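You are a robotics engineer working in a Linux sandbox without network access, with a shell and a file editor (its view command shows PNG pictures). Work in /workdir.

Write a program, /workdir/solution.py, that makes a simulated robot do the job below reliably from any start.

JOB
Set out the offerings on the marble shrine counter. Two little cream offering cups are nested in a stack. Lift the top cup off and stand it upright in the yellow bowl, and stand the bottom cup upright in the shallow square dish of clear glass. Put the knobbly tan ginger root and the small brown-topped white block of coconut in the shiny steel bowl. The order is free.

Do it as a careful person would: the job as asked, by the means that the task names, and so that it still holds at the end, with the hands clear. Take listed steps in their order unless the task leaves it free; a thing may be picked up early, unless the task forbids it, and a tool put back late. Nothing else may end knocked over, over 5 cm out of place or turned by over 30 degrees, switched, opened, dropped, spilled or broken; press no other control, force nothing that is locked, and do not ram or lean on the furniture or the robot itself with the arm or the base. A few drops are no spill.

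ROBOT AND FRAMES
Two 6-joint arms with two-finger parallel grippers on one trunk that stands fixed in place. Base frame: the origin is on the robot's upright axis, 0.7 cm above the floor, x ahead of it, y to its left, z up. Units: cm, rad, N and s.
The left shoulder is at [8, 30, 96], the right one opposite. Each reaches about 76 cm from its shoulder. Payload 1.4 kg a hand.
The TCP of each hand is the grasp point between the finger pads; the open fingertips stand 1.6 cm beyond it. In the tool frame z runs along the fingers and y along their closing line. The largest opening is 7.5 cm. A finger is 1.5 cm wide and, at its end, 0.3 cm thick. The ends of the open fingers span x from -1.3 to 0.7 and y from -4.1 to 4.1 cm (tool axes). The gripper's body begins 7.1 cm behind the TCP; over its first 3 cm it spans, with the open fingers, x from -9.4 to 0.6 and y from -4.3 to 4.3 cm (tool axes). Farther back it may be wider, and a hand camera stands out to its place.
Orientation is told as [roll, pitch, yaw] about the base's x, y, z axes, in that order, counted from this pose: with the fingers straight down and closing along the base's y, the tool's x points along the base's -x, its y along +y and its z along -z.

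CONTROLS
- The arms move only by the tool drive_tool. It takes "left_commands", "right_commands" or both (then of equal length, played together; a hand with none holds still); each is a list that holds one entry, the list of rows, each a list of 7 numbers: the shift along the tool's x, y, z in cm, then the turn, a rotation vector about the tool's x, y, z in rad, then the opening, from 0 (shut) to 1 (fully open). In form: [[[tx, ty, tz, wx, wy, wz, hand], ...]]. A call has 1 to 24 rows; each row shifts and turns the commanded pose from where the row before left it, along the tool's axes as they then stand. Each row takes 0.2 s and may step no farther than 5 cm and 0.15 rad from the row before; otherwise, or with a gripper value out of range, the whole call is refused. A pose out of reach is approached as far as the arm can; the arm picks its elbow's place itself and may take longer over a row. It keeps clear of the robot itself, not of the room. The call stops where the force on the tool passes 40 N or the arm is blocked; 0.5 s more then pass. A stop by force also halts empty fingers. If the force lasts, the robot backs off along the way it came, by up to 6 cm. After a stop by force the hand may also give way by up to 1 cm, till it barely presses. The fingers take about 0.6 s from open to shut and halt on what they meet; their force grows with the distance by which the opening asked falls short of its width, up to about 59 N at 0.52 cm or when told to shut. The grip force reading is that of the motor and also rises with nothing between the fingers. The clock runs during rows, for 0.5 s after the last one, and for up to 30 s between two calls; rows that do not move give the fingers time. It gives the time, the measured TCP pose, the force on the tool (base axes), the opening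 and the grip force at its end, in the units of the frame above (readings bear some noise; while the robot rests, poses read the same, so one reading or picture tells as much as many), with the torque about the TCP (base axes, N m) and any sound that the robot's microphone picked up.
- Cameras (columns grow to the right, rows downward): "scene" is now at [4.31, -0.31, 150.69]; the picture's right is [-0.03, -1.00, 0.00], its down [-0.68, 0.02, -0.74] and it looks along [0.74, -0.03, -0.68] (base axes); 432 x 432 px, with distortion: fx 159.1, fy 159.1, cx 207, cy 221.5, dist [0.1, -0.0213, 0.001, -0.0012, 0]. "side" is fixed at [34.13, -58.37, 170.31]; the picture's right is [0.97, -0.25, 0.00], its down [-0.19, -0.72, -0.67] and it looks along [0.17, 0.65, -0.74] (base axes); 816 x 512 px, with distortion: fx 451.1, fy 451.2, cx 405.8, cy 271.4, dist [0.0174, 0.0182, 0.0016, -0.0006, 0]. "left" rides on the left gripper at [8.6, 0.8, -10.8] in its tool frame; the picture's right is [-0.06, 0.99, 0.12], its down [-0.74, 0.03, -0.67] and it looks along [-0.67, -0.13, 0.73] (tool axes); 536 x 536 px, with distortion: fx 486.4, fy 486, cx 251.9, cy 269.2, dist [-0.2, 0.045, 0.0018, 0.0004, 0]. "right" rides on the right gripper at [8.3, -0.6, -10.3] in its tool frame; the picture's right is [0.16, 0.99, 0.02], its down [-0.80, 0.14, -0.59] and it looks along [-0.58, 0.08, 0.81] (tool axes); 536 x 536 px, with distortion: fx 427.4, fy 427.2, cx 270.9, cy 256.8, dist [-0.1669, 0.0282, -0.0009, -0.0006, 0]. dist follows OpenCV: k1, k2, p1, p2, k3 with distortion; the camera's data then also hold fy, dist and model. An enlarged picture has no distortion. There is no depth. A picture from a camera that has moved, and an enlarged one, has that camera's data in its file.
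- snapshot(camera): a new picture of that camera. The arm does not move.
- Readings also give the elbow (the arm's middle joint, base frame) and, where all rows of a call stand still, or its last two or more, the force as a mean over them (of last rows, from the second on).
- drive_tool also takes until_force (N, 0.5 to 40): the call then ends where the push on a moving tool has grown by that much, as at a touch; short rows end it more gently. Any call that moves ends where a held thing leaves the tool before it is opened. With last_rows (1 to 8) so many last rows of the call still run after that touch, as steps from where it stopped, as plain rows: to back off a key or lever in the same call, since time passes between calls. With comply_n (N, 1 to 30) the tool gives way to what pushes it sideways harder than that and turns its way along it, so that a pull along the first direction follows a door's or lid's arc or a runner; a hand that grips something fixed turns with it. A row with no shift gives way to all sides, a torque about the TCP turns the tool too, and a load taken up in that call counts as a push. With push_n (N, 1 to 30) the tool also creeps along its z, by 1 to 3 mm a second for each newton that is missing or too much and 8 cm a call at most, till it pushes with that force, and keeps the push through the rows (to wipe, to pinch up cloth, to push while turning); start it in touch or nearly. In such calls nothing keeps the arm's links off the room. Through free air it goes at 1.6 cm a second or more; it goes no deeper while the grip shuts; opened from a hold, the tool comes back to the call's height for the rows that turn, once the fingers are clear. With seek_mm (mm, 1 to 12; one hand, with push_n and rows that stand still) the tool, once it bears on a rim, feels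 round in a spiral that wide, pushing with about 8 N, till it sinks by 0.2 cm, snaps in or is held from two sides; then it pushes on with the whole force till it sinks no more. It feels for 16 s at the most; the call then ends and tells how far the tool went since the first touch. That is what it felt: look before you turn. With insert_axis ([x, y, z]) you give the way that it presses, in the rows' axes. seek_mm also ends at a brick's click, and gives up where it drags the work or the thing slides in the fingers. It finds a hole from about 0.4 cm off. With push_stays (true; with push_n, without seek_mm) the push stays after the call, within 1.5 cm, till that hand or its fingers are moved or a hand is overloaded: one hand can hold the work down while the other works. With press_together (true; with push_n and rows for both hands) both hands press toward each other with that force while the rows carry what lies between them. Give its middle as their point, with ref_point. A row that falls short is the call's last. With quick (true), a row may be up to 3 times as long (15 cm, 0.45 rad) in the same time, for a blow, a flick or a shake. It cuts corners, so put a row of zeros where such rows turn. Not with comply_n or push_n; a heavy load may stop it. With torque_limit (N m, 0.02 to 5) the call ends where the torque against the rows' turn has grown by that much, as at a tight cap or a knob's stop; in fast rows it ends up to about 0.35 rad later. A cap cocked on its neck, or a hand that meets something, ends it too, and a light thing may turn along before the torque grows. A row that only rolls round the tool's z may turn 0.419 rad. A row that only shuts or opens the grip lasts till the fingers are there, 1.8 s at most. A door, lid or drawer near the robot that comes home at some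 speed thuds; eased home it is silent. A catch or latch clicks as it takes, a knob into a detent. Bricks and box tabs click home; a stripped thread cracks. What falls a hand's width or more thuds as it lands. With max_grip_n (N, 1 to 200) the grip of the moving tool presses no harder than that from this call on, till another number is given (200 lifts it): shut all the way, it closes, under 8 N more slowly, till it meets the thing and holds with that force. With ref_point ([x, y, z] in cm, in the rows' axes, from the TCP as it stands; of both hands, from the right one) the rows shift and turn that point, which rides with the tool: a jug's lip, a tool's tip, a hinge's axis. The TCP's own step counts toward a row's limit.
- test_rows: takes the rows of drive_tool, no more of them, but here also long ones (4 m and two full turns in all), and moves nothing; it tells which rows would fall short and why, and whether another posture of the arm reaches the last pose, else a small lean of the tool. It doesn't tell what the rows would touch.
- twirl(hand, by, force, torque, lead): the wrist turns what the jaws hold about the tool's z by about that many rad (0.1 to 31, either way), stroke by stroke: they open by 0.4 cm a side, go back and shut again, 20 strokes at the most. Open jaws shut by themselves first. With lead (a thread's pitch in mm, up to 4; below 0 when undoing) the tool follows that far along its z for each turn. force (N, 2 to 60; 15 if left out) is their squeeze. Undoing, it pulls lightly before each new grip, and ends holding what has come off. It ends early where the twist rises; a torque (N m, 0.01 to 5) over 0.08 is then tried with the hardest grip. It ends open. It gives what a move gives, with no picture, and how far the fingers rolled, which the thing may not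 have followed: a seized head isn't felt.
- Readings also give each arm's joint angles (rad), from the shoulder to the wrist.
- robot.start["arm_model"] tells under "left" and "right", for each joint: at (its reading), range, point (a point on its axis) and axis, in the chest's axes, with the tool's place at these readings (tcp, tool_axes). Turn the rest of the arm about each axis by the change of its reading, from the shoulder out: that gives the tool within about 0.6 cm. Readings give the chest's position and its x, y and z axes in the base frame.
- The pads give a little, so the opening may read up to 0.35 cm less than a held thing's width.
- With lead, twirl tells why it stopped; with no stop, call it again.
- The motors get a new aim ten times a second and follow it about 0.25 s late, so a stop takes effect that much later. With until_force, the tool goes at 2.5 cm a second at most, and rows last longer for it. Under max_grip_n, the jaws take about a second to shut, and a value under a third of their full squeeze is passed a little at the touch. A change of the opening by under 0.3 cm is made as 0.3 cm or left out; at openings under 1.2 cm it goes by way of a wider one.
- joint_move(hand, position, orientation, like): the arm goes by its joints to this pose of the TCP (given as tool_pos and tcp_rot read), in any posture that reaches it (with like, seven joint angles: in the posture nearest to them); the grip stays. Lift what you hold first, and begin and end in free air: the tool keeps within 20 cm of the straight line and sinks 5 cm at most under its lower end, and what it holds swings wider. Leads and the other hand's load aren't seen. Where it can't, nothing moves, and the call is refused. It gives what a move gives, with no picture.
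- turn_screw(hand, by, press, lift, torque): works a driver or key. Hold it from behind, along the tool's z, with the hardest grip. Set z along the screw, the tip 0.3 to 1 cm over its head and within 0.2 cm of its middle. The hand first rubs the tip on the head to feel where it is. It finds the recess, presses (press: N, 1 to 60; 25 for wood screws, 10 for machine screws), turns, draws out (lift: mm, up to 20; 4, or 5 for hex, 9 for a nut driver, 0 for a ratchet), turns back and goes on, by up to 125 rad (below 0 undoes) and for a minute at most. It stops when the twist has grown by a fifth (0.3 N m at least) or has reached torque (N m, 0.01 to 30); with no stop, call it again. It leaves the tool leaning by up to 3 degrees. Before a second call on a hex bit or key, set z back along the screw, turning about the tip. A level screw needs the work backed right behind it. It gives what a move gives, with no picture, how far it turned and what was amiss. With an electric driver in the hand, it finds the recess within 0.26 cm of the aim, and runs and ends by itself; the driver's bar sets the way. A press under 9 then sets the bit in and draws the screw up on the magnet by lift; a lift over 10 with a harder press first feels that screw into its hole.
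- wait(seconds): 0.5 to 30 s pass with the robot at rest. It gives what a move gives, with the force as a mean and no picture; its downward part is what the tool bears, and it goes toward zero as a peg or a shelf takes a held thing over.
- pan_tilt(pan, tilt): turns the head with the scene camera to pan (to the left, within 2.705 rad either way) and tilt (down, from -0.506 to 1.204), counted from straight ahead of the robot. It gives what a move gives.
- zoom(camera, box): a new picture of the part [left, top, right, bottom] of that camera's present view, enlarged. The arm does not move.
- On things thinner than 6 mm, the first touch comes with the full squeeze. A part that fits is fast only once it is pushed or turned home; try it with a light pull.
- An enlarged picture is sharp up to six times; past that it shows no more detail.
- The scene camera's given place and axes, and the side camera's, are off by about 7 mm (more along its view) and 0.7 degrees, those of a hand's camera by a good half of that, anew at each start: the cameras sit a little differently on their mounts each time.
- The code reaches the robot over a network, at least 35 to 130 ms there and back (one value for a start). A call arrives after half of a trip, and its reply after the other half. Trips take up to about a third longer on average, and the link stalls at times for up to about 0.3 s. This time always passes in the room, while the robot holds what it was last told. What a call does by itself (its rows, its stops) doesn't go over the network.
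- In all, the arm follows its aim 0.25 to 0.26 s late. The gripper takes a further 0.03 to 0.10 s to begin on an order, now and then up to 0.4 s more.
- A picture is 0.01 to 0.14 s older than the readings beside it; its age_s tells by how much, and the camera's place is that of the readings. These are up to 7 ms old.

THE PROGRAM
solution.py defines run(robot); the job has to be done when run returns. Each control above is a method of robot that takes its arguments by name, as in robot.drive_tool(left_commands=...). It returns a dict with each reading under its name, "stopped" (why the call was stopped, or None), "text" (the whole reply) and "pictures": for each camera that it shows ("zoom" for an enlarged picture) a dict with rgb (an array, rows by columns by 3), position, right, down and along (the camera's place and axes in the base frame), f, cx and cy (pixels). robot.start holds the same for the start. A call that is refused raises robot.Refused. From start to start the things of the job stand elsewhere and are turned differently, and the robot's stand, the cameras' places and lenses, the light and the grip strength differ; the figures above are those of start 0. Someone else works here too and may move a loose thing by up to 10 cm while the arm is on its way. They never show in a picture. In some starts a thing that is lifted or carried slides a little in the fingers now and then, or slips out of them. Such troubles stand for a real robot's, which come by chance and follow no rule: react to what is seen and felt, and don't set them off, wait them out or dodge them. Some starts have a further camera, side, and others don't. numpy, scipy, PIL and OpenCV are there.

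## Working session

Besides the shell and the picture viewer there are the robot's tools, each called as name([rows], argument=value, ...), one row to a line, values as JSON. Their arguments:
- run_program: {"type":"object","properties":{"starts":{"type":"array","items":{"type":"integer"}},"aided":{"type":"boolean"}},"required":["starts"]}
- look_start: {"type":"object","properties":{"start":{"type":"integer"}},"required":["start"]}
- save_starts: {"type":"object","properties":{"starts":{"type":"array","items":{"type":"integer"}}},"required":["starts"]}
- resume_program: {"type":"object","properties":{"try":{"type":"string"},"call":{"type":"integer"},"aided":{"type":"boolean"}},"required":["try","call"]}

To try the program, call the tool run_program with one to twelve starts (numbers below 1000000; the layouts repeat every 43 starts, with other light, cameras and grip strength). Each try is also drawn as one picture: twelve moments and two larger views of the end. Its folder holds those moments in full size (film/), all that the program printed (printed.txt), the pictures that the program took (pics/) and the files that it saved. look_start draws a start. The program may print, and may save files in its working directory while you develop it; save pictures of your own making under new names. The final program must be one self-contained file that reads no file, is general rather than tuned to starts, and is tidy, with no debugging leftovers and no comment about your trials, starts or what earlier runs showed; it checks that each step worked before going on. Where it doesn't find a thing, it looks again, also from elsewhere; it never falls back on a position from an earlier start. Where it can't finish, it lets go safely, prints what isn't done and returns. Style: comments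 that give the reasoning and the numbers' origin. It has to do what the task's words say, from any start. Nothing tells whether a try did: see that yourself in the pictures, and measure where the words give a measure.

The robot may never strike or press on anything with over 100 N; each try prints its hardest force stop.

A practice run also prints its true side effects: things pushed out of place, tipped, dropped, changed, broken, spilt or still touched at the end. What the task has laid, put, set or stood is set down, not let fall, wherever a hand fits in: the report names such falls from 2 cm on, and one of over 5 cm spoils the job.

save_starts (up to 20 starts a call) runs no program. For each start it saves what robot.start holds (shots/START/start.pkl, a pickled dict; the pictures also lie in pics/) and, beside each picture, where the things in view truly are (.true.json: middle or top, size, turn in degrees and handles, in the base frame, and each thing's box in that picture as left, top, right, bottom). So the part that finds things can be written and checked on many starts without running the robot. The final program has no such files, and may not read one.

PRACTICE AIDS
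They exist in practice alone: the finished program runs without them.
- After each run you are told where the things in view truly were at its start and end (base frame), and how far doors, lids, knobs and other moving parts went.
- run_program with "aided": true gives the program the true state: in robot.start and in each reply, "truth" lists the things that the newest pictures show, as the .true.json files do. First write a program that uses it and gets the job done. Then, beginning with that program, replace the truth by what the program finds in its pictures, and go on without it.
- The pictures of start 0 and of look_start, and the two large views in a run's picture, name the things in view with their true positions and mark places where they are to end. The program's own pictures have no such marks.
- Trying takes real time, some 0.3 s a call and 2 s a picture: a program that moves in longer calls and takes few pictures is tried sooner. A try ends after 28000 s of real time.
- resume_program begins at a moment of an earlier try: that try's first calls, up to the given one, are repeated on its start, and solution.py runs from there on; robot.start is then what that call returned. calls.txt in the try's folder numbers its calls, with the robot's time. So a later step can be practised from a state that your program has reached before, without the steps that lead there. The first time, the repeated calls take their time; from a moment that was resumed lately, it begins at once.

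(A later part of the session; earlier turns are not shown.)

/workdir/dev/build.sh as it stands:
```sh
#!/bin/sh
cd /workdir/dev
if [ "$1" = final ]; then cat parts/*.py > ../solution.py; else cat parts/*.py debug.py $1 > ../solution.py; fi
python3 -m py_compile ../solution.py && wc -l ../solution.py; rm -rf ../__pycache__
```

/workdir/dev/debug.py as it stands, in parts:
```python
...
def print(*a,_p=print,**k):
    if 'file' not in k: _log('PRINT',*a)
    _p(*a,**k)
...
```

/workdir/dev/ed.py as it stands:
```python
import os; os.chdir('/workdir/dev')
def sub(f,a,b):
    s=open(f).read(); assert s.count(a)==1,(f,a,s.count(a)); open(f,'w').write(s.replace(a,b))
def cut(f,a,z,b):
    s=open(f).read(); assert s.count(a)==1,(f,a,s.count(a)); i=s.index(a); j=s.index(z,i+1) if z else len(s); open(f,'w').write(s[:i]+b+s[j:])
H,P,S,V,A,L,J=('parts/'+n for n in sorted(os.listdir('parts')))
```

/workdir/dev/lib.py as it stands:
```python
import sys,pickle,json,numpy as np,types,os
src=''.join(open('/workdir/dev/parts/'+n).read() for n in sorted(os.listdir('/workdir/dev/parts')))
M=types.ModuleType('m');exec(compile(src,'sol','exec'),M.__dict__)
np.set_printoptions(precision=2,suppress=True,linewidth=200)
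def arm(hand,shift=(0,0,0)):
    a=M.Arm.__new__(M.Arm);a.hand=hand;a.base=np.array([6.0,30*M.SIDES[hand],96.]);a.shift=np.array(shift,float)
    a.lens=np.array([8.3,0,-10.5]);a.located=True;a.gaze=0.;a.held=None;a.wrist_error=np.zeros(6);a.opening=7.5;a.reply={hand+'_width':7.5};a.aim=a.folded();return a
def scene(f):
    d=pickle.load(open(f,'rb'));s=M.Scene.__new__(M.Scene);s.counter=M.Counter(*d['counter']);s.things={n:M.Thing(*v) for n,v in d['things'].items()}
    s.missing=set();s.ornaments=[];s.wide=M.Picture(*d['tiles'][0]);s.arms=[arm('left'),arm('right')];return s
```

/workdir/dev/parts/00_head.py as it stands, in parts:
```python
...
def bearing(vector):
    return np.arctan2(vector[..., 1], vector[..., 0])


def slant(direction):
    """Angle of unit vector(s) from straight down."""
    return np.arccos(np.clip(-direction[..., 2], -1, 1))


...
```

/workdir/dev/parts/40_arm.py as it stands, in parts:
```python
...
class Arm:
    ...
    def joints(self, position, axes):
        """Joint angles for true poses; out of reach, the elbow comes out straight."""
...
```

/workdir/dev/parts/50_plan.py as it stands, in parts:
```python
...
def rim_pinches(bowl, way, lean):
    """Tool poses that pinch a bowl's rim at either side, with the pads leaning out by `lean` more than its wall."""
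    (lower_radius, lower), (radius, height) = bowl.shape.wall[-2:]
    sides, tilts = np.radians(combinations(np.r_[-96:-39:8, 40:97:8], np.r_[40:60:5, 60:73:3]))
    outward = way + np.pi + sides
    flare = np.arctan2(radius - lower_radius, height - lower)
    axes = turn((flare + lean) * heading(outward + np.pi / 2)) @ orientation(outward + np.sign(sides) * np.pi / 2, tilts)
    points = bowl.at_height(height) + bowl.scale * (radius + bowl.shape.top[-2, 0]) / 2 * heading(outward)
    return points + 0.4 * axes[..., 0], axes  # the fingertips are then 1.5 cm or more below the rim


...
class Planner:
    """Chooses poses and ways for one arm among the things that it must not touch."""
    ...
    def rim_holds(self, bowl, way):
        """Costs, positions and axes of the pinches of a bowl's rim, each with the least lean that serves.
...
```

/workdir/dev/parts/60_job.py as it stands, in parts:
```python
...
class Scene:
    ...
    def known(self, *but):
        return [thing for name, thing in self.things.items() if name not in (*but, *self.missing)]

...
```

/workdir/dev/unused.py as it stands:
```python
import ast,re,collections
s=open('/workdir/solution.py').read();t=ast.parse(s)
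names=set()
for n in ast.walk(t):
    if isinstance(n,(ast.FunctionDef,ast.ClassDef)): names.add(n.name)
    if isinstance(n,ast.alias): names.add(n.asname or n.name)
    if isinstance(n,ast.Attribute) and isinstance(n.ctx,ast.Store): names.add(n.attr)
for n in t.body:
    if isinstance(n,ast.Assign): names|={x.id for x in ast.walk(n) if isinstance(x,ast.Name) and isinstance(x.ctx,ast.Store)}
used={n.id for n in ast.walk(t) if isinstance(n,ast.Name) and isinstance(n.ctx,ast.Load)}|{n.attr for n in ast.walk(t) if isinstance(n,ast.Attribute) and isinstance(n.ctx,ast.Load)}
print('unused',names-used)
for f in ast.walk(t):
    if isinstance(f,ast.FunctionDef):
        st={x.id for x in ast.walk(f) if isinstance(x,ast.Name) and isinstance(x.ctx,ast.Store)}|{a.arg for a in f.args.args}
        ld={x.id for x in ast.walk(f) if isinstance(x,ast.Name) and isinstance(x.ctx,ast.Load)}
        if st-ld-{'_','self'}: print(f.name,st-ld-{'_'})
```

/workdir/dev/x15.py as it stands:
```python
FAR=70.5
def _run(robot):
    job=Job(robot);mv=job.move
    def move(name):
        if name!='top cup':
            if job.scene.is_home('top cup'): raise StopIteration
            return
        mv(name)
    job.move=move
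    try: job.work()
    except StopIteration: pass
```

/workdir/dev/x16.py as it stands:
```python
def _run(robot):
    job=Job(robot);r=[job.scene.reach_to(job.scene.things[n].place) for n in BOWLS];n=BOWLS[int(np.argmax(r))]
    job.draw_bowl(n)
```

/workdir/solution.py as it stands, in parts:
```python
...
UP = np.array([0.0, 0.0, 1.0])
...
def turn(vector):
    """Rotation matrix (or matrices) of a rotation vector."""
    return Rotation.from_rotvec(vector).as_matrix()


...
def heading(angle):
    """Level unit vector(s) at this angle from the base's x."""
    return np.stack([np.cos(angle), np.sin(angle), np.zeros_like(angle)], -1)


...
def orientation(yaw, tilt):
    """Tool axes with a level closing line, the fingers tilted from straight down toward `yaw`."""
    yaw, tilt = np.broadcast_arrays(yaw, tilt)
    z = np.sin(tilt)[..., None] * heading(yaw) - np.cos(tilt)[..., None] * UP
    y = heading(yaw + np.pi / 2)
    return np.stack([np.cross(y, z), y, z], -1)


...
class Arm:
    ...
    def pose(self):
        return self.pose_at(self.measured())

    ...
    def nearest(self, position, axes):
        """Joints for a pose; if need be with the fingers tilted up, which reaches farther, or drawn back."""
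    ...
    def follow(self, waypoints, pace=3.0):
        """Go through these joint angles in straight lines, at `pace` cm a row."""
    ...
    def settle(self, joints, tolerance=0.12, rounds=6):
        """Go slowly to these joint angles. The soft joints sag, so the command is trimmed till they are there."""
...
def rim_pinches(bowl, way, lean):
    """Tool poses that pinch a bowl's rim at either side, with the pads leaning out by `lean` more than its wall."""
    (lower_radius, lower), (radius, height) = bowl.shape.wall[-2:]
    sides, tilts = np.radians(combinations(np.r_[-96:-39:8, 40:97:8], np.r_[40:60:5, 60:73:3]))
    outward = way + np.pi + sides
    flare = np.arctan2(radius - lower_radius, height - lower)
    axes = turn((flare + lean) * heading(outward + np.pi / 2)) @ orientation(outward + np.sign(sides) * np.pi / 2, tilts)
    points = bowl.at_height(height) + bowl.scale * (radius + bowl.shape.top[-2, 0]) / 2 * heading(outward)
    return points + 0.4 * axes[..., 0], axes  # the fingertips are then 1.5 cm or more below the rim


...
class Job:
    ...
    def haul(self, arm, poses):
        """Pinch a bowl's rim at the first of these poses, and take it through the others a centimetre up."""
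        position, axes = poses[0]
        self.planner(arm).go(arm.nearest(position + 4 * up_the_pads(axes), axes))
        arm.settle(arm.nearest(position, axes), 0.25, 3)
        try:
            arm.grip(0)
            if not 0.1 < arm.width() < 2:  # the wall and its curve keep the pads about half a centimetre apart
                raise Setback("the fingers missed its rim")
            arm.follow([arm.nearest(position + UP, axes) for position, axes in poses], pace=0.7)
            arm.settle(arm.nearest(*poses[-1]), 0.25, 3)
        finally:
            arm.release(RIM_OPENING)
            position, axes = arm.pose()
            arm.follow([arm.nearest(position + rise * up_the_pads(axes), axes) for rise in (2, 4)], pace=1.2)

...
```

```bash
cd /workdir/dev; sed -i 's/return points + 0.4 \* axes\[..., 0\], axes  # the fingertips are then 1.5 cm or more below the rim/return points + 0.9 * axes[..., 0], axes  # the fingertips are then 2 cm below the rim/' parts/50_plan.py; sh build.sh x16.py; cat > t19.py <<'EOF'
from lib import *
import glob
D=M.DEGREE
np.set_printoptions(linewidth=200,precision=1,suppress=True)
s=scene(sorted(glob.glob('/workdir/runs/080_start85/tiles*.pkl'))[1])
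s.arms[0].shift=np.array([-.9,0,-1.])
b=s.things['yellow']
for a in s.arms:
    p=M.Planner(a,s.counter,s.known('yellow')+s.ornaments);way=M.bearing(b.place-a.base)
    c,P,R=p.rim_holds(b,way);j=a.joints(P,R)
    c=c.reshape(16,-1);k=c.argmin(1);i=np.arange(16)*c.shape[1]+k
    print(a.hand);print('side',np.r_[-96:-39:8, 40:97:8]);print('cost',c.min(1));print('tilt',np.r_[40:60:5, 60:73:3][k]);print('roll',np.arcsin(R[i,2,1])/D);print('j4',j[i,4]/D);print('slant',M.slant(R[i,:,2])/D)
EOF
python3 t19.py
```

```text
1983 ../solution.py
left
side [-96 -88 -80 -72 -64 -56 -48 -40  40  48  56  64  72  80  88  96]
cost [inf inf inf 3.  2.  1.6 1.7 1.9 2.  1.7 1.6 2.  2.9 inf inf inf]
tilt [40 40 40 72 72 69 69 69 69 69 69 72 72 40 40 40]
roll [-22.6 -22.6 -22.6 -52.6 -46.6 -40.6 -46.6 -46.6  46.6  46.6  40.6  46.6  46.6  22.6  22.6  22.6]
j4 [-27.5 -22.1 -16.3  -3.8   8.1  17.3  25.6  35.8 -36.4 -26.3 -17.9  -8.8   1.4  15.9  21.8  27.2]
slant [45.  45.  45.  79.2 77.7 74.2 75.7 75.7 75.7 75.7 74.2 77.7 77.7 45.  45.  45. ]
right
side [-96 -88 -80 -72 -64 -56 -48 -40  40  48  56  64  72  80  88  96]
cost [inf inf inf 2.6 1.8 1.4 1.5 1.8 1.8 1.5 1.4 1.8 2.6 inf inf inf]
tilt [40 40 40 72 69 69 69 69 69 69 69 69 72 40 40 40]
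roll [-22.6 -22.6 -22.6 -46.6 -46.6 -40.6 -40.6 -46.6  46.6  40.6  40.6  46.6  46.6  22.6  22.6  22.6]
j4 [-27.4 -21.9 -16.1  -1.7   5.5  17.6  27.7  36.1 -36.1 -27.7 -17.6  -5.5   1.7  16.1  21.9  27.4]
slant [45.  45.  45.  77.7 75.7 74.2 74.2 75.7 75.7 74.2 74.2 75.7 77.7 45.  45.  45. ]
```

```bash
cd /workdir/dev; cat > /tmp/e.py <<'EOF'
from ed import *
sub(J,"""            arm.follow([arm.nearest(position + UP, axes) for position, axes in poses], pace=0.7)
            arm.settle(arm.nearest(*poses[-1]), 0.25, 3)
""","""            sag = (arm.pose()[0] - position) * UP  # the arm gives as it takes the weight, and so grips deeper
            arm.follow([arm.nearest(place + sag + UP, axes) for place, axes in poses], pace=0.7)
            arm.settle(arm.nearest(poses[-1][0] + sag, poses[-1][1]), 0.25, 3)
""")
sub(L,"""    axes = turn((flare + lean) * heading(outward + np.pi / 2)) @ orientation(outward + np.sign(sides) * np.pi / 2, tilts)
""","""    along_rim = orientation(outward + np.sign(sides) * np.pi / 2, tilts)
    axes = turn((flare + lean) * heading(outward + np.pi / 2)) @ along_rim
""")
EOF
PYTHONPATH=. python3 /tmp/e.py
sh build.sh final; awk 'length>120' ../solution.py; python3 unused.py; sed -i '/^FAR=/d' x15.py; sh build.sh x15.py
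```

```text
1871 ../solution.py
unused {'run'}
1992 ../solution.py
```

run_program(starts=[42,85,128,171,214,257,63,66], aided=true)

```text
start 42: the program ran to its end; ended at 130 s after 100 calls; force stops 0; side effects: offering cup was let fall 2 cm into its place; picture: runs/081_start42/film.png
truly, at the start (base frame, cm): offering cup middle [57.0, 7.0, 98.0], turned -176.0 degrees; yellow dish middle [75.4, 1.0, 98.1], turned -87.0 degrees; offering cup middle [57.0, 7.0, 96.9], turned -176.0 degrees; glass ashtray middle [58.1, -22.0, 96.3], turned -134.0 degrees; fresh ginger root middle [61.1, 41.8, 96.2], turned 95.0 degrees; weighing bowl middle [59.7, 25.9, 97.8], turned 121.0 degrees; dried coconut piece middle [52.3, 40.4, 95.9], turned -170.0 degrees; pagoda ornament middle [72.9, -14.8, 110.1], turned -129.0 degrees; pagoda ornament middle [78.0, -45.3, 113.9], turned 174.0 degrees; pagoda ornament middle [71.5, 41.9, 107.2], turned 173.0 degrees; incense bowl middle [57.2, 64.6, 99.6], turned -178.0 degrees
truly, at the end (base frame, cm): offering cup middle [72.0, 3.1, 97.3], turned 175.0 degrees; yellow dish middle [72.1, 1.9, 98.1], turned -87.0 degrees; offering cup middle [57.0, 7.0, 96.9], turned -175.0 degrees; glass ashtray middle [58.1, -22.0, 96.3], turned -134.0 degrees; fresh ginger root middle [61.1, 41.8, 96.2], turned 95.0 degrees; weighing bowl middle [59.7, 25.9, 97.8], turned 121.0 degrees; dried coconut piece middle [52.3, 40.4, 95.9], turned -170.0 degrees

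start 85: the program ran to its end; ended at 135 s after 108 calls; force stops 0; side effects: offering cup was let fall 2 cm into its place; picture: runs/081_start85/film.png
truly, at the start (base frame, cm): offering cup middle [57.0, 7.0, 98.0], turned -176.0 degrees; yellow dish middle [75.4, 1.0, 98.1], turned -87.0 degrees; offering cup middle [57.0, 7.0, 96.9], turned -176.0 degrees; glass ashtray middle [58.1, -22.0, 96.3], turned -134.0 degrees; fresh ginger root middle [61.1, 41.8, 96.2], turned 95.0 degrees; weighing bowl middle [59.7, 25.9, 97.8], turned 121.0 degrees; dried coconut piece middle [52.3, 40.4, 95.9], turned -170.0 degrees; pagoda ornament middle [72.9, -14.8, 110.1], turned -129.0 degrees; pagoda ornament middle [78.0, -45.3, 113.9], turned 174.0 degrees; pagoda ornament middle [71.5, 41.9, 107.2], turned 173.0 degrees
truly, at the end (base frame, cm): offering cup middle [71.2, 2.4, 97.3], turned 171.0 degrees; yellow dish middle [72.7, 1.8, 98.1], turned -93.0 degrees; offering cup middle [56.9, 7.1, 96.9], turned -175.0 degrees; glass ashtray middle [58.1, -22.0, 96.3], turned -134.0 degrees; fresh ginger root middle [61.1, 41.8, 96.2], turned 95.0 degrees; weighing bowl middle [59.7, 25.9, 97.8], turned 121.0 degrees; dried coconut piece middle [52.3, 40.4, 95.9], turned -170.0 degrees

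start 128: the program ran to its end; ended at 129 s after 98 calls; force stops 0; side effects: offering cup was let fall 2 cm into its place; picture: runs/081_start128/film.png
truly, at the start (base frame, cm): offering cup middle [57.0, 7.0, 98.0], turned -176.0 degrees; yellow dish middle [75.4, 1.0, 98.1], turned -87.0 degrees; offering cup middle [57.0, 7.0, 96.9], turned -176.0 degrees; glass ashtray middle [58.1, -22.0, 96.3], turned -134.0 degrees; fresh ginger root middle [61.1, 41.8, 96.2], turned 95.0 degrees; weighing bowl middle [59.7, 25.9, 97.8], turned 121.0 degrees; dried coconut piece middle [52.3, 40.4, 95.9], turned -170.0 degrees; pagoda ornament middle [72.9, -14.8, 110.1], turned -129.0 degrees; pagoda ornament middle [78.0, -45.3, 113.9], turned 174.0 degrees; pagoda ornament middle [71.5, 41.9, 107.2], turned 173.0 degrees; incense bowl middle [57.2, 64.6, 99.6], turned -178.0 degrees
truly, at the end (base frame, cm): offering cup middle [71.7, 3.0, 97.3], turned 172.0 degrees; yellow dish middle [72.4, 1.6, 98.1], turned -92.0 degrees; offering cup middle [57.0, 6.9, 96.9], turned -175.0 degrees; glass ashtray middle [58.1, -22.0, 96.3], turned -134.0 degrees; fresh ginger root middle [61.1, 41.8, 96.2], turned 95.0 degrees; weighing bowl middle [59.7, 25.9, 97.8], turned 121.0 degrees; dried coconut piece middle [52.3, 40.4, 95.9], turned -170.0 degrees

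start 171: the program ran to its end; ended at 131 s after 102 calls; force stops 0; side effects: none; picture: runs/081_start171/film.png
truly, at the start (base frame, cm): offering cup middle [57.0, 7.0, 98.0], turned -176.0 degrees; yellow dish middle [75.4, 1.0, 98.1], turned -87.0 degrees; offering cup middle [57.0, 7.0, 96.9], turned -176.0 degrees; glass ashtray middle [58.1, -22.0, 96.3], turned -134.0 degrees; fresh ginger root middle [61.1, 41.8, 96.2], turned 95.0 degrees; weighing bowl middle [59.7, 25.9, 97.8], turned 121.0 degrees; dried coconut piece middle [52.3, 40.4, 95.9], turned -170.0 degrees; pagoda ornament middle [72.9, -14.8, 110.1], turned -129.0 degrees; pagoda ornament middle [78.0, -45.3, 113.9], turned 174.0 degrees; pagoda ornament middle [71.5, 41.9, 107.2], turned 173.0 degrees; incense bowl middle [57.2, 64.6, 99.6], turned -178.0 degrees
truly, at the end (base frame, cm): offering cup middle [72.2, 1.0, 97.3], turned 175.0 degrees; yellow dish middle [72.3, 1.4, 98.1], turned -91.0 degrees; offering cup middle [56.9, 7.2, 96.9], turned -177.0 degrees; glass ashtray middle [58.1, -22.0, 96.3], turned -134.0 degrees; fresh ginger root middle [61.1, 41.8, 96.2], turned 95.0 degrees; weighing bowl middle [59.7, 25.9, 97.8], turned 121.0 degrees; dried coconut piece middle [52.3, 40.4, 95.9], turned -170.0 degrees

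start 214: the program ran to its end; ended at 178 s after 151 calls; force stops 0; side effects: offering cup was let fall 3 cm into its place; picture: runs/081_start214/film.png
truly, at the start (base frame, cm): offering cup middle [57.0, 7.0, 98.0], turned -176.0 degrees; yellow dish middle [75.4, 1.0, 98.1], turned -87.0 degrees; offering cup middle [57.0, 7.0, 96.9], turned -176.0 degrees; glass ashtray middle [58.1, -22.0, 96.3], turned -134.0 degrees; fresh ginger root middle [61.1, 41.8, 96.2], turned 95.0 degrees; weighing bowl middle [59.7, 25.9, 97.8], turned 121.0 degrees; dried coconut piece middle [52.3, 40.4, 95.9], turned -170.0 degrees; pagoda ornament middle [72.9, -14.8, 110.1], turned -129.0 degrees; pagoda ornament middle [78.0, -45.3, 113.9], turned 174.0 degrees; pagoda ornament middle [71.5, 41.9, 107.2], turned 173.0 degrees
truly, at the end (base frame, cm): offering cup middle [72.4, 0.1, 97.3], turned 170.0 degrees; yellow dish middle [73.3, 0.5, 98.1], turned -94.0 degrees; offering cup middle [56.8, 6.9, 96.9], turned -176.0 degrees; glass ashtray middle [58.1, -22.0, 96.3], turned -134.0 degrees; fresh ginger root middle [61.1, 41.8, 96.2], turned 95.0 degrees; weighing bowl middle [59.7, 25.9, 97.8], turned 121.0 degrees; dried coconut piece middle [52.3, 40.4, 95.9], turned -170.0 degrees

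start 257: the program ran to its end; ended at 195 s after 161 calls; force stops 0; side effects: offering cup was let fall 3 cm into its place; picture: runs/081_start257/film.png
truly, at the start (base frame, cm): offering cup middle [57.0, 7.0, 98.0], turned -176.0 degrees; yellow dish middle [75.4, 1.0, 98.1], turned -87.0 degrees; offering cup middle [57.0, 7.0, 96.9], turned -176.0 degrees; glass ashtray middle [58.1, -22.0, 96.3], turned -134.0 degrees; fresh ginger root middle [61.1, 41.8, 96.2], turned 95.0 degrees; weighing bowl middle [59.7, 25.9, 97.8], turned 121.0 degrees; dried coconut piece middle [52.3, 40.4, 95.9], turned -170.0 degrees; pagoda ornament middle [72.9, -14.8, 110.1], turned -129.0 degrees; pagoda ornament middle [78.0, -45.3, 113.9], turned 174.0 degrees; pagoda ornament middle [71.5, 41.9, 107.2], turned 173.0 degrees; incense bowl middle [57.2, 64.6, 99.6], turned -178.0 degrees
truly, at the end (base frame, cm): offering cup middle [73.6, 2.4, 97.3], turned 174.0 degrees; yellow dish middle [73.1, 2.6, 98.1], turned -79.0 degrees; offering cup middle [56.9, 7.1, 96.9], turned -176.0 degrees; glass ashtray middle [58.1, -22.0, 96.3], turned -134.0 degrees; fresh ginger root middle [61.1, 41.8, 96.2], turned 95.0 degrees; weighing bowl middle [59.7, 25.9, 97.8], turned 121.0 degrees; dried coconut piece middle [52.3, 40.4, 95.9], turned -170.0 degrees
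Moving the yellow bowl: the left arm was stopped.

start 63: the program ran to its end; ended at 117 s after 81 calls; force stops 0; side effects: none; picture: runs/081_start63/film.png
truly, at the start (base frame, cm): offering cup middle [60.1, 2.0, 98.9], turned -174.0 degrees; yellow dish middle [73.0, -3.4, 99.0], turned 106.0 degrees; offering cup middle [60.1, 2.0, 97.7], turned -174.0 degrees; glass ashtray middle [60.2, -28.7, 97.2], turned 72.0 degrees; fresh ginger root middle [62.4, 37.5, 97.0], turned 153.0 degrees; weighing bowl middle [56.9, 16.4, 98.7], turned -112.0 degrees; dried coconut piece middle [53.7, 38.6, 96.7], turned 8.0 degrees; incense bowl middle [58.0, 59.2, 100.4], turned 148.0 degrees; pagoda ornament middle [79.3, -15.5, 110.9], turned -179.0 degrees
truly, at the end (base frame, cm): offering cup middle [73.2, -3.5, 98.1], turned 173.0 degrees; yellow dish middle [73.0, -3.4, 99.0], turned 106.0 degrees; offering cup middle [60.1, 2.1, 97.7], turned -175.0 degrees; glass ashtray middle [60.2, -28.7, 97.2], turned 72.0 degrees; fresh ginger root middle [62.4, 37.5, 97.0], turned 153.0 degrees; weighing bowl middle [56.9, 16.4, 98.7], turned -112.0 degrees; dried coconut piece middle [53.7, 38.6, 96.7], turned 8.0 degrees
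Moving the top cup: the load slipped out of the right hand.

start 66: the program ran to its end; ended at 87 s after 54 calls; force stops 0; side effects: offering cup was let fall 2 cm into its place; picture: runs/081_start66/film.png
truly, at the start (base frame, cm): offering cup middle [60.3, -0.5, 98.7], turned -177.0 degrees; yellow dish middle [73.5, -3.8, 98.8], turned 17.0 degrees; offering cup middle [60.3, -0.5, 97.5], turned -177.0 degrees; glass ashtray middle [64.1, -26.9, 97.0], turned 60.0 degrees; fresh ginger root middle [61.5, 37.1, 96.8], turned -91.0 degrees; weighing bowl middle [71.3, 12.4, 98.5], turned -103.0 degrees; dried coconut piece middle [63.6, 24.8, 96.5], turned -162.0 degrees; incense bowl middle [62.3, 55.8, 100.3], turned -162.0 degrees; pagoda ornament middle [77.5, 40.8, 107.2], turned 145.0 degrees; pagoda ornament middle [79.4, -19.2, 111.7], turned 176.0 degrees
truly, at the end (base frame, cm): offering cup middle [72.6, -4.0, 97.9], turned 175.0 degrees; yellow dish middle [73.5, -3.8, 98.8], turned 17.0 degrees; offering cup middle [60.4, -0.5, 97.5], turned -178.0 degrees; glass ashtray middle [64.1, -26.9, 97.0], turned 60.0 degrees; fresh ginger root middle [61.5, 37.1, 96.8], turned -91.0 degrees; weighing bowl middle [71.3, 12.4, 98.5], turned -103.0 degrees; dried coconut piece middle [63.6, 24.8, 96.5], turned -162.0 degrees
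```

```bash
cd /workdir/runs; for d in 081_*; do echo == $d; grep "HAUL\|grip\|TRUTH\|landing\|NOTE\|STOP" $d/log.txt | cut -c1-120 | awk '!s[$3 $4 $10]++ || $3=="TRUTH"'; done
```

```text
== 081_start128
 14   39.9 HAUL left yellow step [-2.7  1.8 -0.1] rolls [41, 35, 29] ([75.4, 1.0, 98.1], -87, 0) reach 75.96
 17   47.7 TRUTH moved yellow [75.4, 1.0, 98.1] [75.7, 0.7, 99.5]
 19   47.7   grip 0.00 -> 0.28 32.90
 20   51.2 TRUTH moved yellow [75.7, 0.7, 99.5] [72.3, 1.5, 98.5]
 77  106.1   landing 16.75 yaw -38 tilt 73 fall 2.00 total 2.13 0.0s
 81  111.6   landing 15.35 yaw -38 tilt 73 fall 2.00 total 2.13 0.0s
== 081_start171
 14   38.5 HAUL left yellow step [-3.22  1.44 -0.1 ] rolls [41, 35, 29] ([75.4, 1.0, 98.1], -87, 0) reach 75.79
 17   46.5 TRUTH moved yellow [75.4, 1.0, 98.1] [76.4, 1.1, 99.1]
 19   46.5   grip 0.00 -> 0.20 33.40
 20   49.8 TRUTH moved yellow [76.4, 1.1, 99.1] [72.1, 1.3, 98.6]
 81  108.4   landing 15.40 yaw 25 tilt 71 fall 2.20 total 2.27 0.0s
 85  113.3   landing 15.36 yaw 25 tilt 71 fall 2.00 total 2.07 0.0s
== 081_start214
 14   38.2 HAUL left yellow step [-3.15  1.01 -0.16] rolls [47, 35, 29] ([75.4, 1.0, 98.1], -87, 0) reach 75.91
 18   47.3 TRUTH moved yellow [75.4, 1.0, 98.1] [76.2, 0.8, 99.4]
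 20   47.3   grip 0.00 -> 0.19 33.20
 21   51.7 TRUTH moved yellow [76.2, 0.8, 99.4] [72.5, 1.0, 98.6]
 53   68.8 TRUTH moved yellow [72.3, 0.9, 98.6] [72.5, 0.9, 98.3]
 54   70.2 TRUTH moved yellow [72.5, 0.9, 98.3] [70.9, 1.3, 98.1]
 66   87.0 HAUL right yellow step [ 2.19 -0.46  0.05] rolls [-29, -29, -35] ([70.9, 1.3, 98.1], -91, 0) reach 72.51
 70   96.2 TRUTH moved yellow [70.9, 1.3, 98.1] [70.7, 1.2, 98.5]
 73   99.0 TRUTH moved yellow [70.7, 1.2, 98.5] [72.8, 0.4, 99.2]
 76  100.3 TRUTH moved yellow [72.8, 0.4, 99.2] [73.2, 0.6, 98.8]
128  153.4   landing 21.50 yaw 24 tilt 76 fall 3.00 total 3.19 0.0s
132  158.4   landing 20.85 yaw 24 tilt 76 fall 3.00 total 3.19 0.0s
== 081_start257
 14   44.4 HAUL left yellow step [-3.54  1.45 -0.14] rolls [41, 29, 23] ([75.4, 1.0, 98.1], -87, 0) reach 75.86
 18   53.1 TRUTH moved yellow [75.4, 1.0, 98.1] [75.6, 1.3, 99.0]
 20   53.1   grip 0.00 -> 0.55 32.80
 21   57.8 TRUTH moved yellow [75.6, 1.3, 99.0] [71.6, 1.9, 98.3]
 52   76.2 TRUTH moved yellow [71.1, 2.1, 98.1] [70.4, 2.3, 98.1]
 68  100.5 TRUTH moved yellow [70.4, 2.3, 98.1] [69.9, 1.8, 98.2]
 71  104.2 TRUTH moved yellow [69.9, 1.8, 98.2] [73.3, 2.3, 99.1]
 74  105.4 TRUTH moved yellow [73.3, 2.3, 99.1] [73.6, 2.2, 98.8]
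 83  108.8 TRUTH moved yellow [73.2, 2.4, 98.8] [73.2, 2.5, 99.2]
 86  111.2 NOTE left hand out of reach, approached as far as the arm can row 1 (row 1: the arm is stretched; short by 0.
 86  111.2 TRUTH moved yellow [73.2, 2.5, 99.2] [73.0, 2.6, 98.8]
 87  112.7 TRUTH moved yellow [73.0, 2.6, 98.8] [73.1, 2.6, 98.1]
135  165.6   landing 14.84 yaw -22 tilt 76 fall 2.20 total 2.33 0.0s
139  170.9   landing 15.85 yaw -38 tilt 76 fall 2.20 total 2.33 0.0s
143  176.3   landing 15.87 yaw -37 tilt 76 fall 2.20 total 2.33 0.0s
== 081_start42
 14   36.9 HAUL left yellow step [-2.9  1.9 -0.1] rolls [41, 35, 29] ([75.4, 1.0, 98.1], -87, 0) reach 75.80
 18   46.0 TRUTH moved yellow [75.4, 1.0, 98.1] [75.6, 1.2, 99.0]
 20   46.0   grip 0.00 -> 0.49 32.10
 21   49.5 TRUTH moved yellow [75.6, 1.2, 99.0] [72.0, 2.0, 98.6]
 75  102.6   landing 14.68 yaw -37 tilt 74 fall 2.20 total 2.33 0.0s
 79  107.6   landing 15.45 yaw -37 tilt 74 fall 2.20 total 2.33 0.0s
 83  112.3   landing 15.64 yaw -37 tilt 74 fall 2.20 total 2.33 0.0s
== 081_start63
 18   47.8   grip 0.00 -> 4.63 27.60
 27   57.0 STOPPED stopped in row 1 (right hand): the held thing left the tool; the commanded pose is now the measured o
 58   94.4   landing 12.26 yaw 22 tilt 68 fall 1.80 total 1.80 0.0s
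 62   98.9   landing 14.63 yaw 21 tilt 71 fall 2.40 total 2.47 0.0s
== 081_start66
 18   45.4   grip 0.00 -> 4.63 25.60
 34   63.7   landing 12.42 yaw 22 tilt 71 fall 1.80 total 1.87 0.0s
 38   68.5   landing 12.54 yaw 22 tilt 71 fall 1.80 total 1.87 0.0s
== 081_start85
 14   36.1 HAUL left yellow step [-3.06  1.01 -0.11] rolls [47, 35, 35] ([75.4, 1.0, 98.1], -87, 0) reach 76.11
 17   44.9 TRUTH moved yellow [75.4, 1.0, 98.1] [76.6, 1.5, 99.8]
 19   44.9   grip 0.00 -> 0.20 32.60
 20   48.9 TRUTH moved yellow [76.6, 1.5, 99.8] [73.2, 2.5, 98.8]
 26   51.0 TRUTH moved yellow [73.3, 2.3, 98.9] [73.1, 2.0, 98.9]
 32   53.9 TRUTH moved yellow [73.1, 2.0, 98.9] [72.5, 1.7, 98.8]
 84  108.3   landing 26.36 yaw -38 tilt 76 fall 3.60 total 3.73 0.0s
 88  113.8   landing 20.01 yaw -38 tilt 73 fall 3.00 total 3.06 0.1s
 92  118.7   landing 20.15 yaw -39 tilt 73 fall 3.00 total 3.06 0.1s
```

```bash
cd /workdir/dev; ls; ls parts; cat build.sh; cat parts/00_head.py; grep -n "FAR\b" parts/*.py
```

```text
build.sh
chk.py
crop.py
debug.py
dr.py
e.py
e1.py
e2.py
e3.py
ed.py
ev0.pkl
ev1.pkl
exp.py
g.py
held.sh
kin.py
lg.sh
lib.py
m.png
m2.png
mont.py
mov.py
o0.txt
o1.txt
old
out.txt
ov.py
parts
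path.py
pt.py
reg.pkl
rg.py
rs.py
sl.py
t1.py
t10.py
t11.py
t12.py
t13.py
t14.py
t15.py
t16.py
t17.py
t18.py
t19.py
t2.py
t3.py
t4.py
t5.py
t6.py
t7.py
t8.py
t9.py
tab.py
unused.py
util.py
v1.py
v10.py
v11.py
v12.py
v13.py
v14.py
v2.py
v3.py
v4.py
v5.py
v6.py
v7.py
v8.py
v9.py
w1.py
w10.py
w11.py
w12.py
w2.py
w3.py
w4.py
w5.py
w6.py
w7.py
w8.py
w9.py
x1.py
x10.py
x11.py
x12.py
x13.py
x14.py
x15.py
x16.py
x2.py
x3.py
x5.py
x6.py
x7.py
x8.py
x9.py
00_head.py
10_picture.py
20_shapes.py
30_survey.py
40_arm.py
50_plan.py
60_job.py
#!/bin/sh
cd /workdir/dev
if [ "$1" = final ]; then cat parts/*.py > ../solution.py; else cat parts/*.py debug.py $1 > ../solution.py; fi
python3 -m py_compile ../solution.py && wc -l ../solution.py; rm -rf ../__pycache__
"""Set out the offerings on the shrine counter.

The head camera finds the counter, and the things on it by fitting the outlines of simple solids.
The arms' readings are off by more than the pinch of a nested cup allows, so each hand finds its
true pose by matching the marble's veins in its own camera with those that the head saw. One thing
at a time is then pinched, carried and set down, with a look from the hand before each step. After
each move the head looks over the counter again, and what isn't seen in its vessel is fetched anew.

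Lengths are in cm, angles in rad and places in the base frame, unless told otherwise.
"""
import contextlib
import copy
import functools
import itertools
from collections import namedtuple

import cv2
import numpy as np
from scipy import ndimage
from scipy.optimize import least_squares
from scipy.spatial.transform import Rotation

UP = np.array([0.0, 0.0, 1.0])
LEVEL = np.array([1.0, 1.0, 0.0])
DEGREE = np.pi / 180

VESSELS = {"yellow": "yellow bowl", "steel": "steel bowl", "glass": "glass dish"}
BOWLS = ("yellow", "steel")
FOODS = ("ginger", "coconut")
# In the order of work: the ginger goes before the coconut, which fits into the room that is left.
HOMES = {"top cup": "yellow", "bottom cup": "glass", "ginger": "steel", "coconut": "steel"}
SLAB = 3.0  # thickness of the marble, cm
SPAN = 70.0  # the arms reach no farther than this along the counter, either way
SURROUND = 14.0  # the head looks this much farther, for a hand at a thing comes that near to its neighbours


class Setback(Exception):
    """A step didn't work; the job looks again and tries anew."""


def turn(vector):
    """Rotation matrix (or matrices) of a rotation vector."""
    return Rotation.from_rotvec(vector).as_matrix()


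def turn_vector(matrix):
    return Rotation.from_matrix(matrix).as_rotvec()


def heading(angle):
    """Level unit vector(s) at this angle from the base's x."""
    return np.stack([np.cos(angle), np.sin(angle), np.zeros_like(angle)], -1)


def bearing(vector):
    return np.arctan2(vector[..., 1], vector[..., 0])


def slant(direction):
    """Angle of unit vector(s) from straight down."""
    return np.arccos(np.clip(-direction[..., 2], -1, 1))


def length(vector):
    return np.linalg.norm(vector, axis=-1)


def unit(vector):
    return vector / np.maximum(length(vector), 1e-9)[..., None]


def combinations(*values):
    """Every combination of these values, as one flat array for each."""
    return [grid.ravel() for grid in np.meshgrid(*values, indexing="ij")]


def blur(image, sigma):
    return cv2.GaussianBlur(image, (0, 0), sigma)


def grow(mask, pixels):
    """The mask widened by so many pixels."""
    return cv2.distanceTransform((~mask).astype(np.uint8), cv2.DIST_L2, 3) <= pixels


def peaks(image, count=5):
    """Rows and columns of the highest peaks of an image, down to half the highest."""
    tops = np.argwhere((image == ndimage.maximum_filter(image, 9)) & (image > max(0.5 * image.max(), 0.05)))
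    return sorted(map(tuple, tops), key=lambda top: -image[top])[:count]


def sample(image, uv):
    """Bilinear values of an image at pixel places of any shape; 0 outside it."""
    flat = np.nan_to_num(uv).reshape(-1, uv.shape[-2], 2).clip(-9e3, 9e3).astype(np.float32)
    values = cv2.remap(image, flat, None, cv2.INTER_LINEAR)
    return values.reshape(uv.shape[:-1] + image.shape[2:])


parts/60_job.py:5:# A hand reaches a bowl's floor up to 66 cm from its arm's swivel. From there it stops ever shorter, at FAR
parts/60_job.py:7:FAR = 73.0
parts/60_job.py:507:                elif movable and scene.reach_to(scene.things[home].place) > FAR:
```

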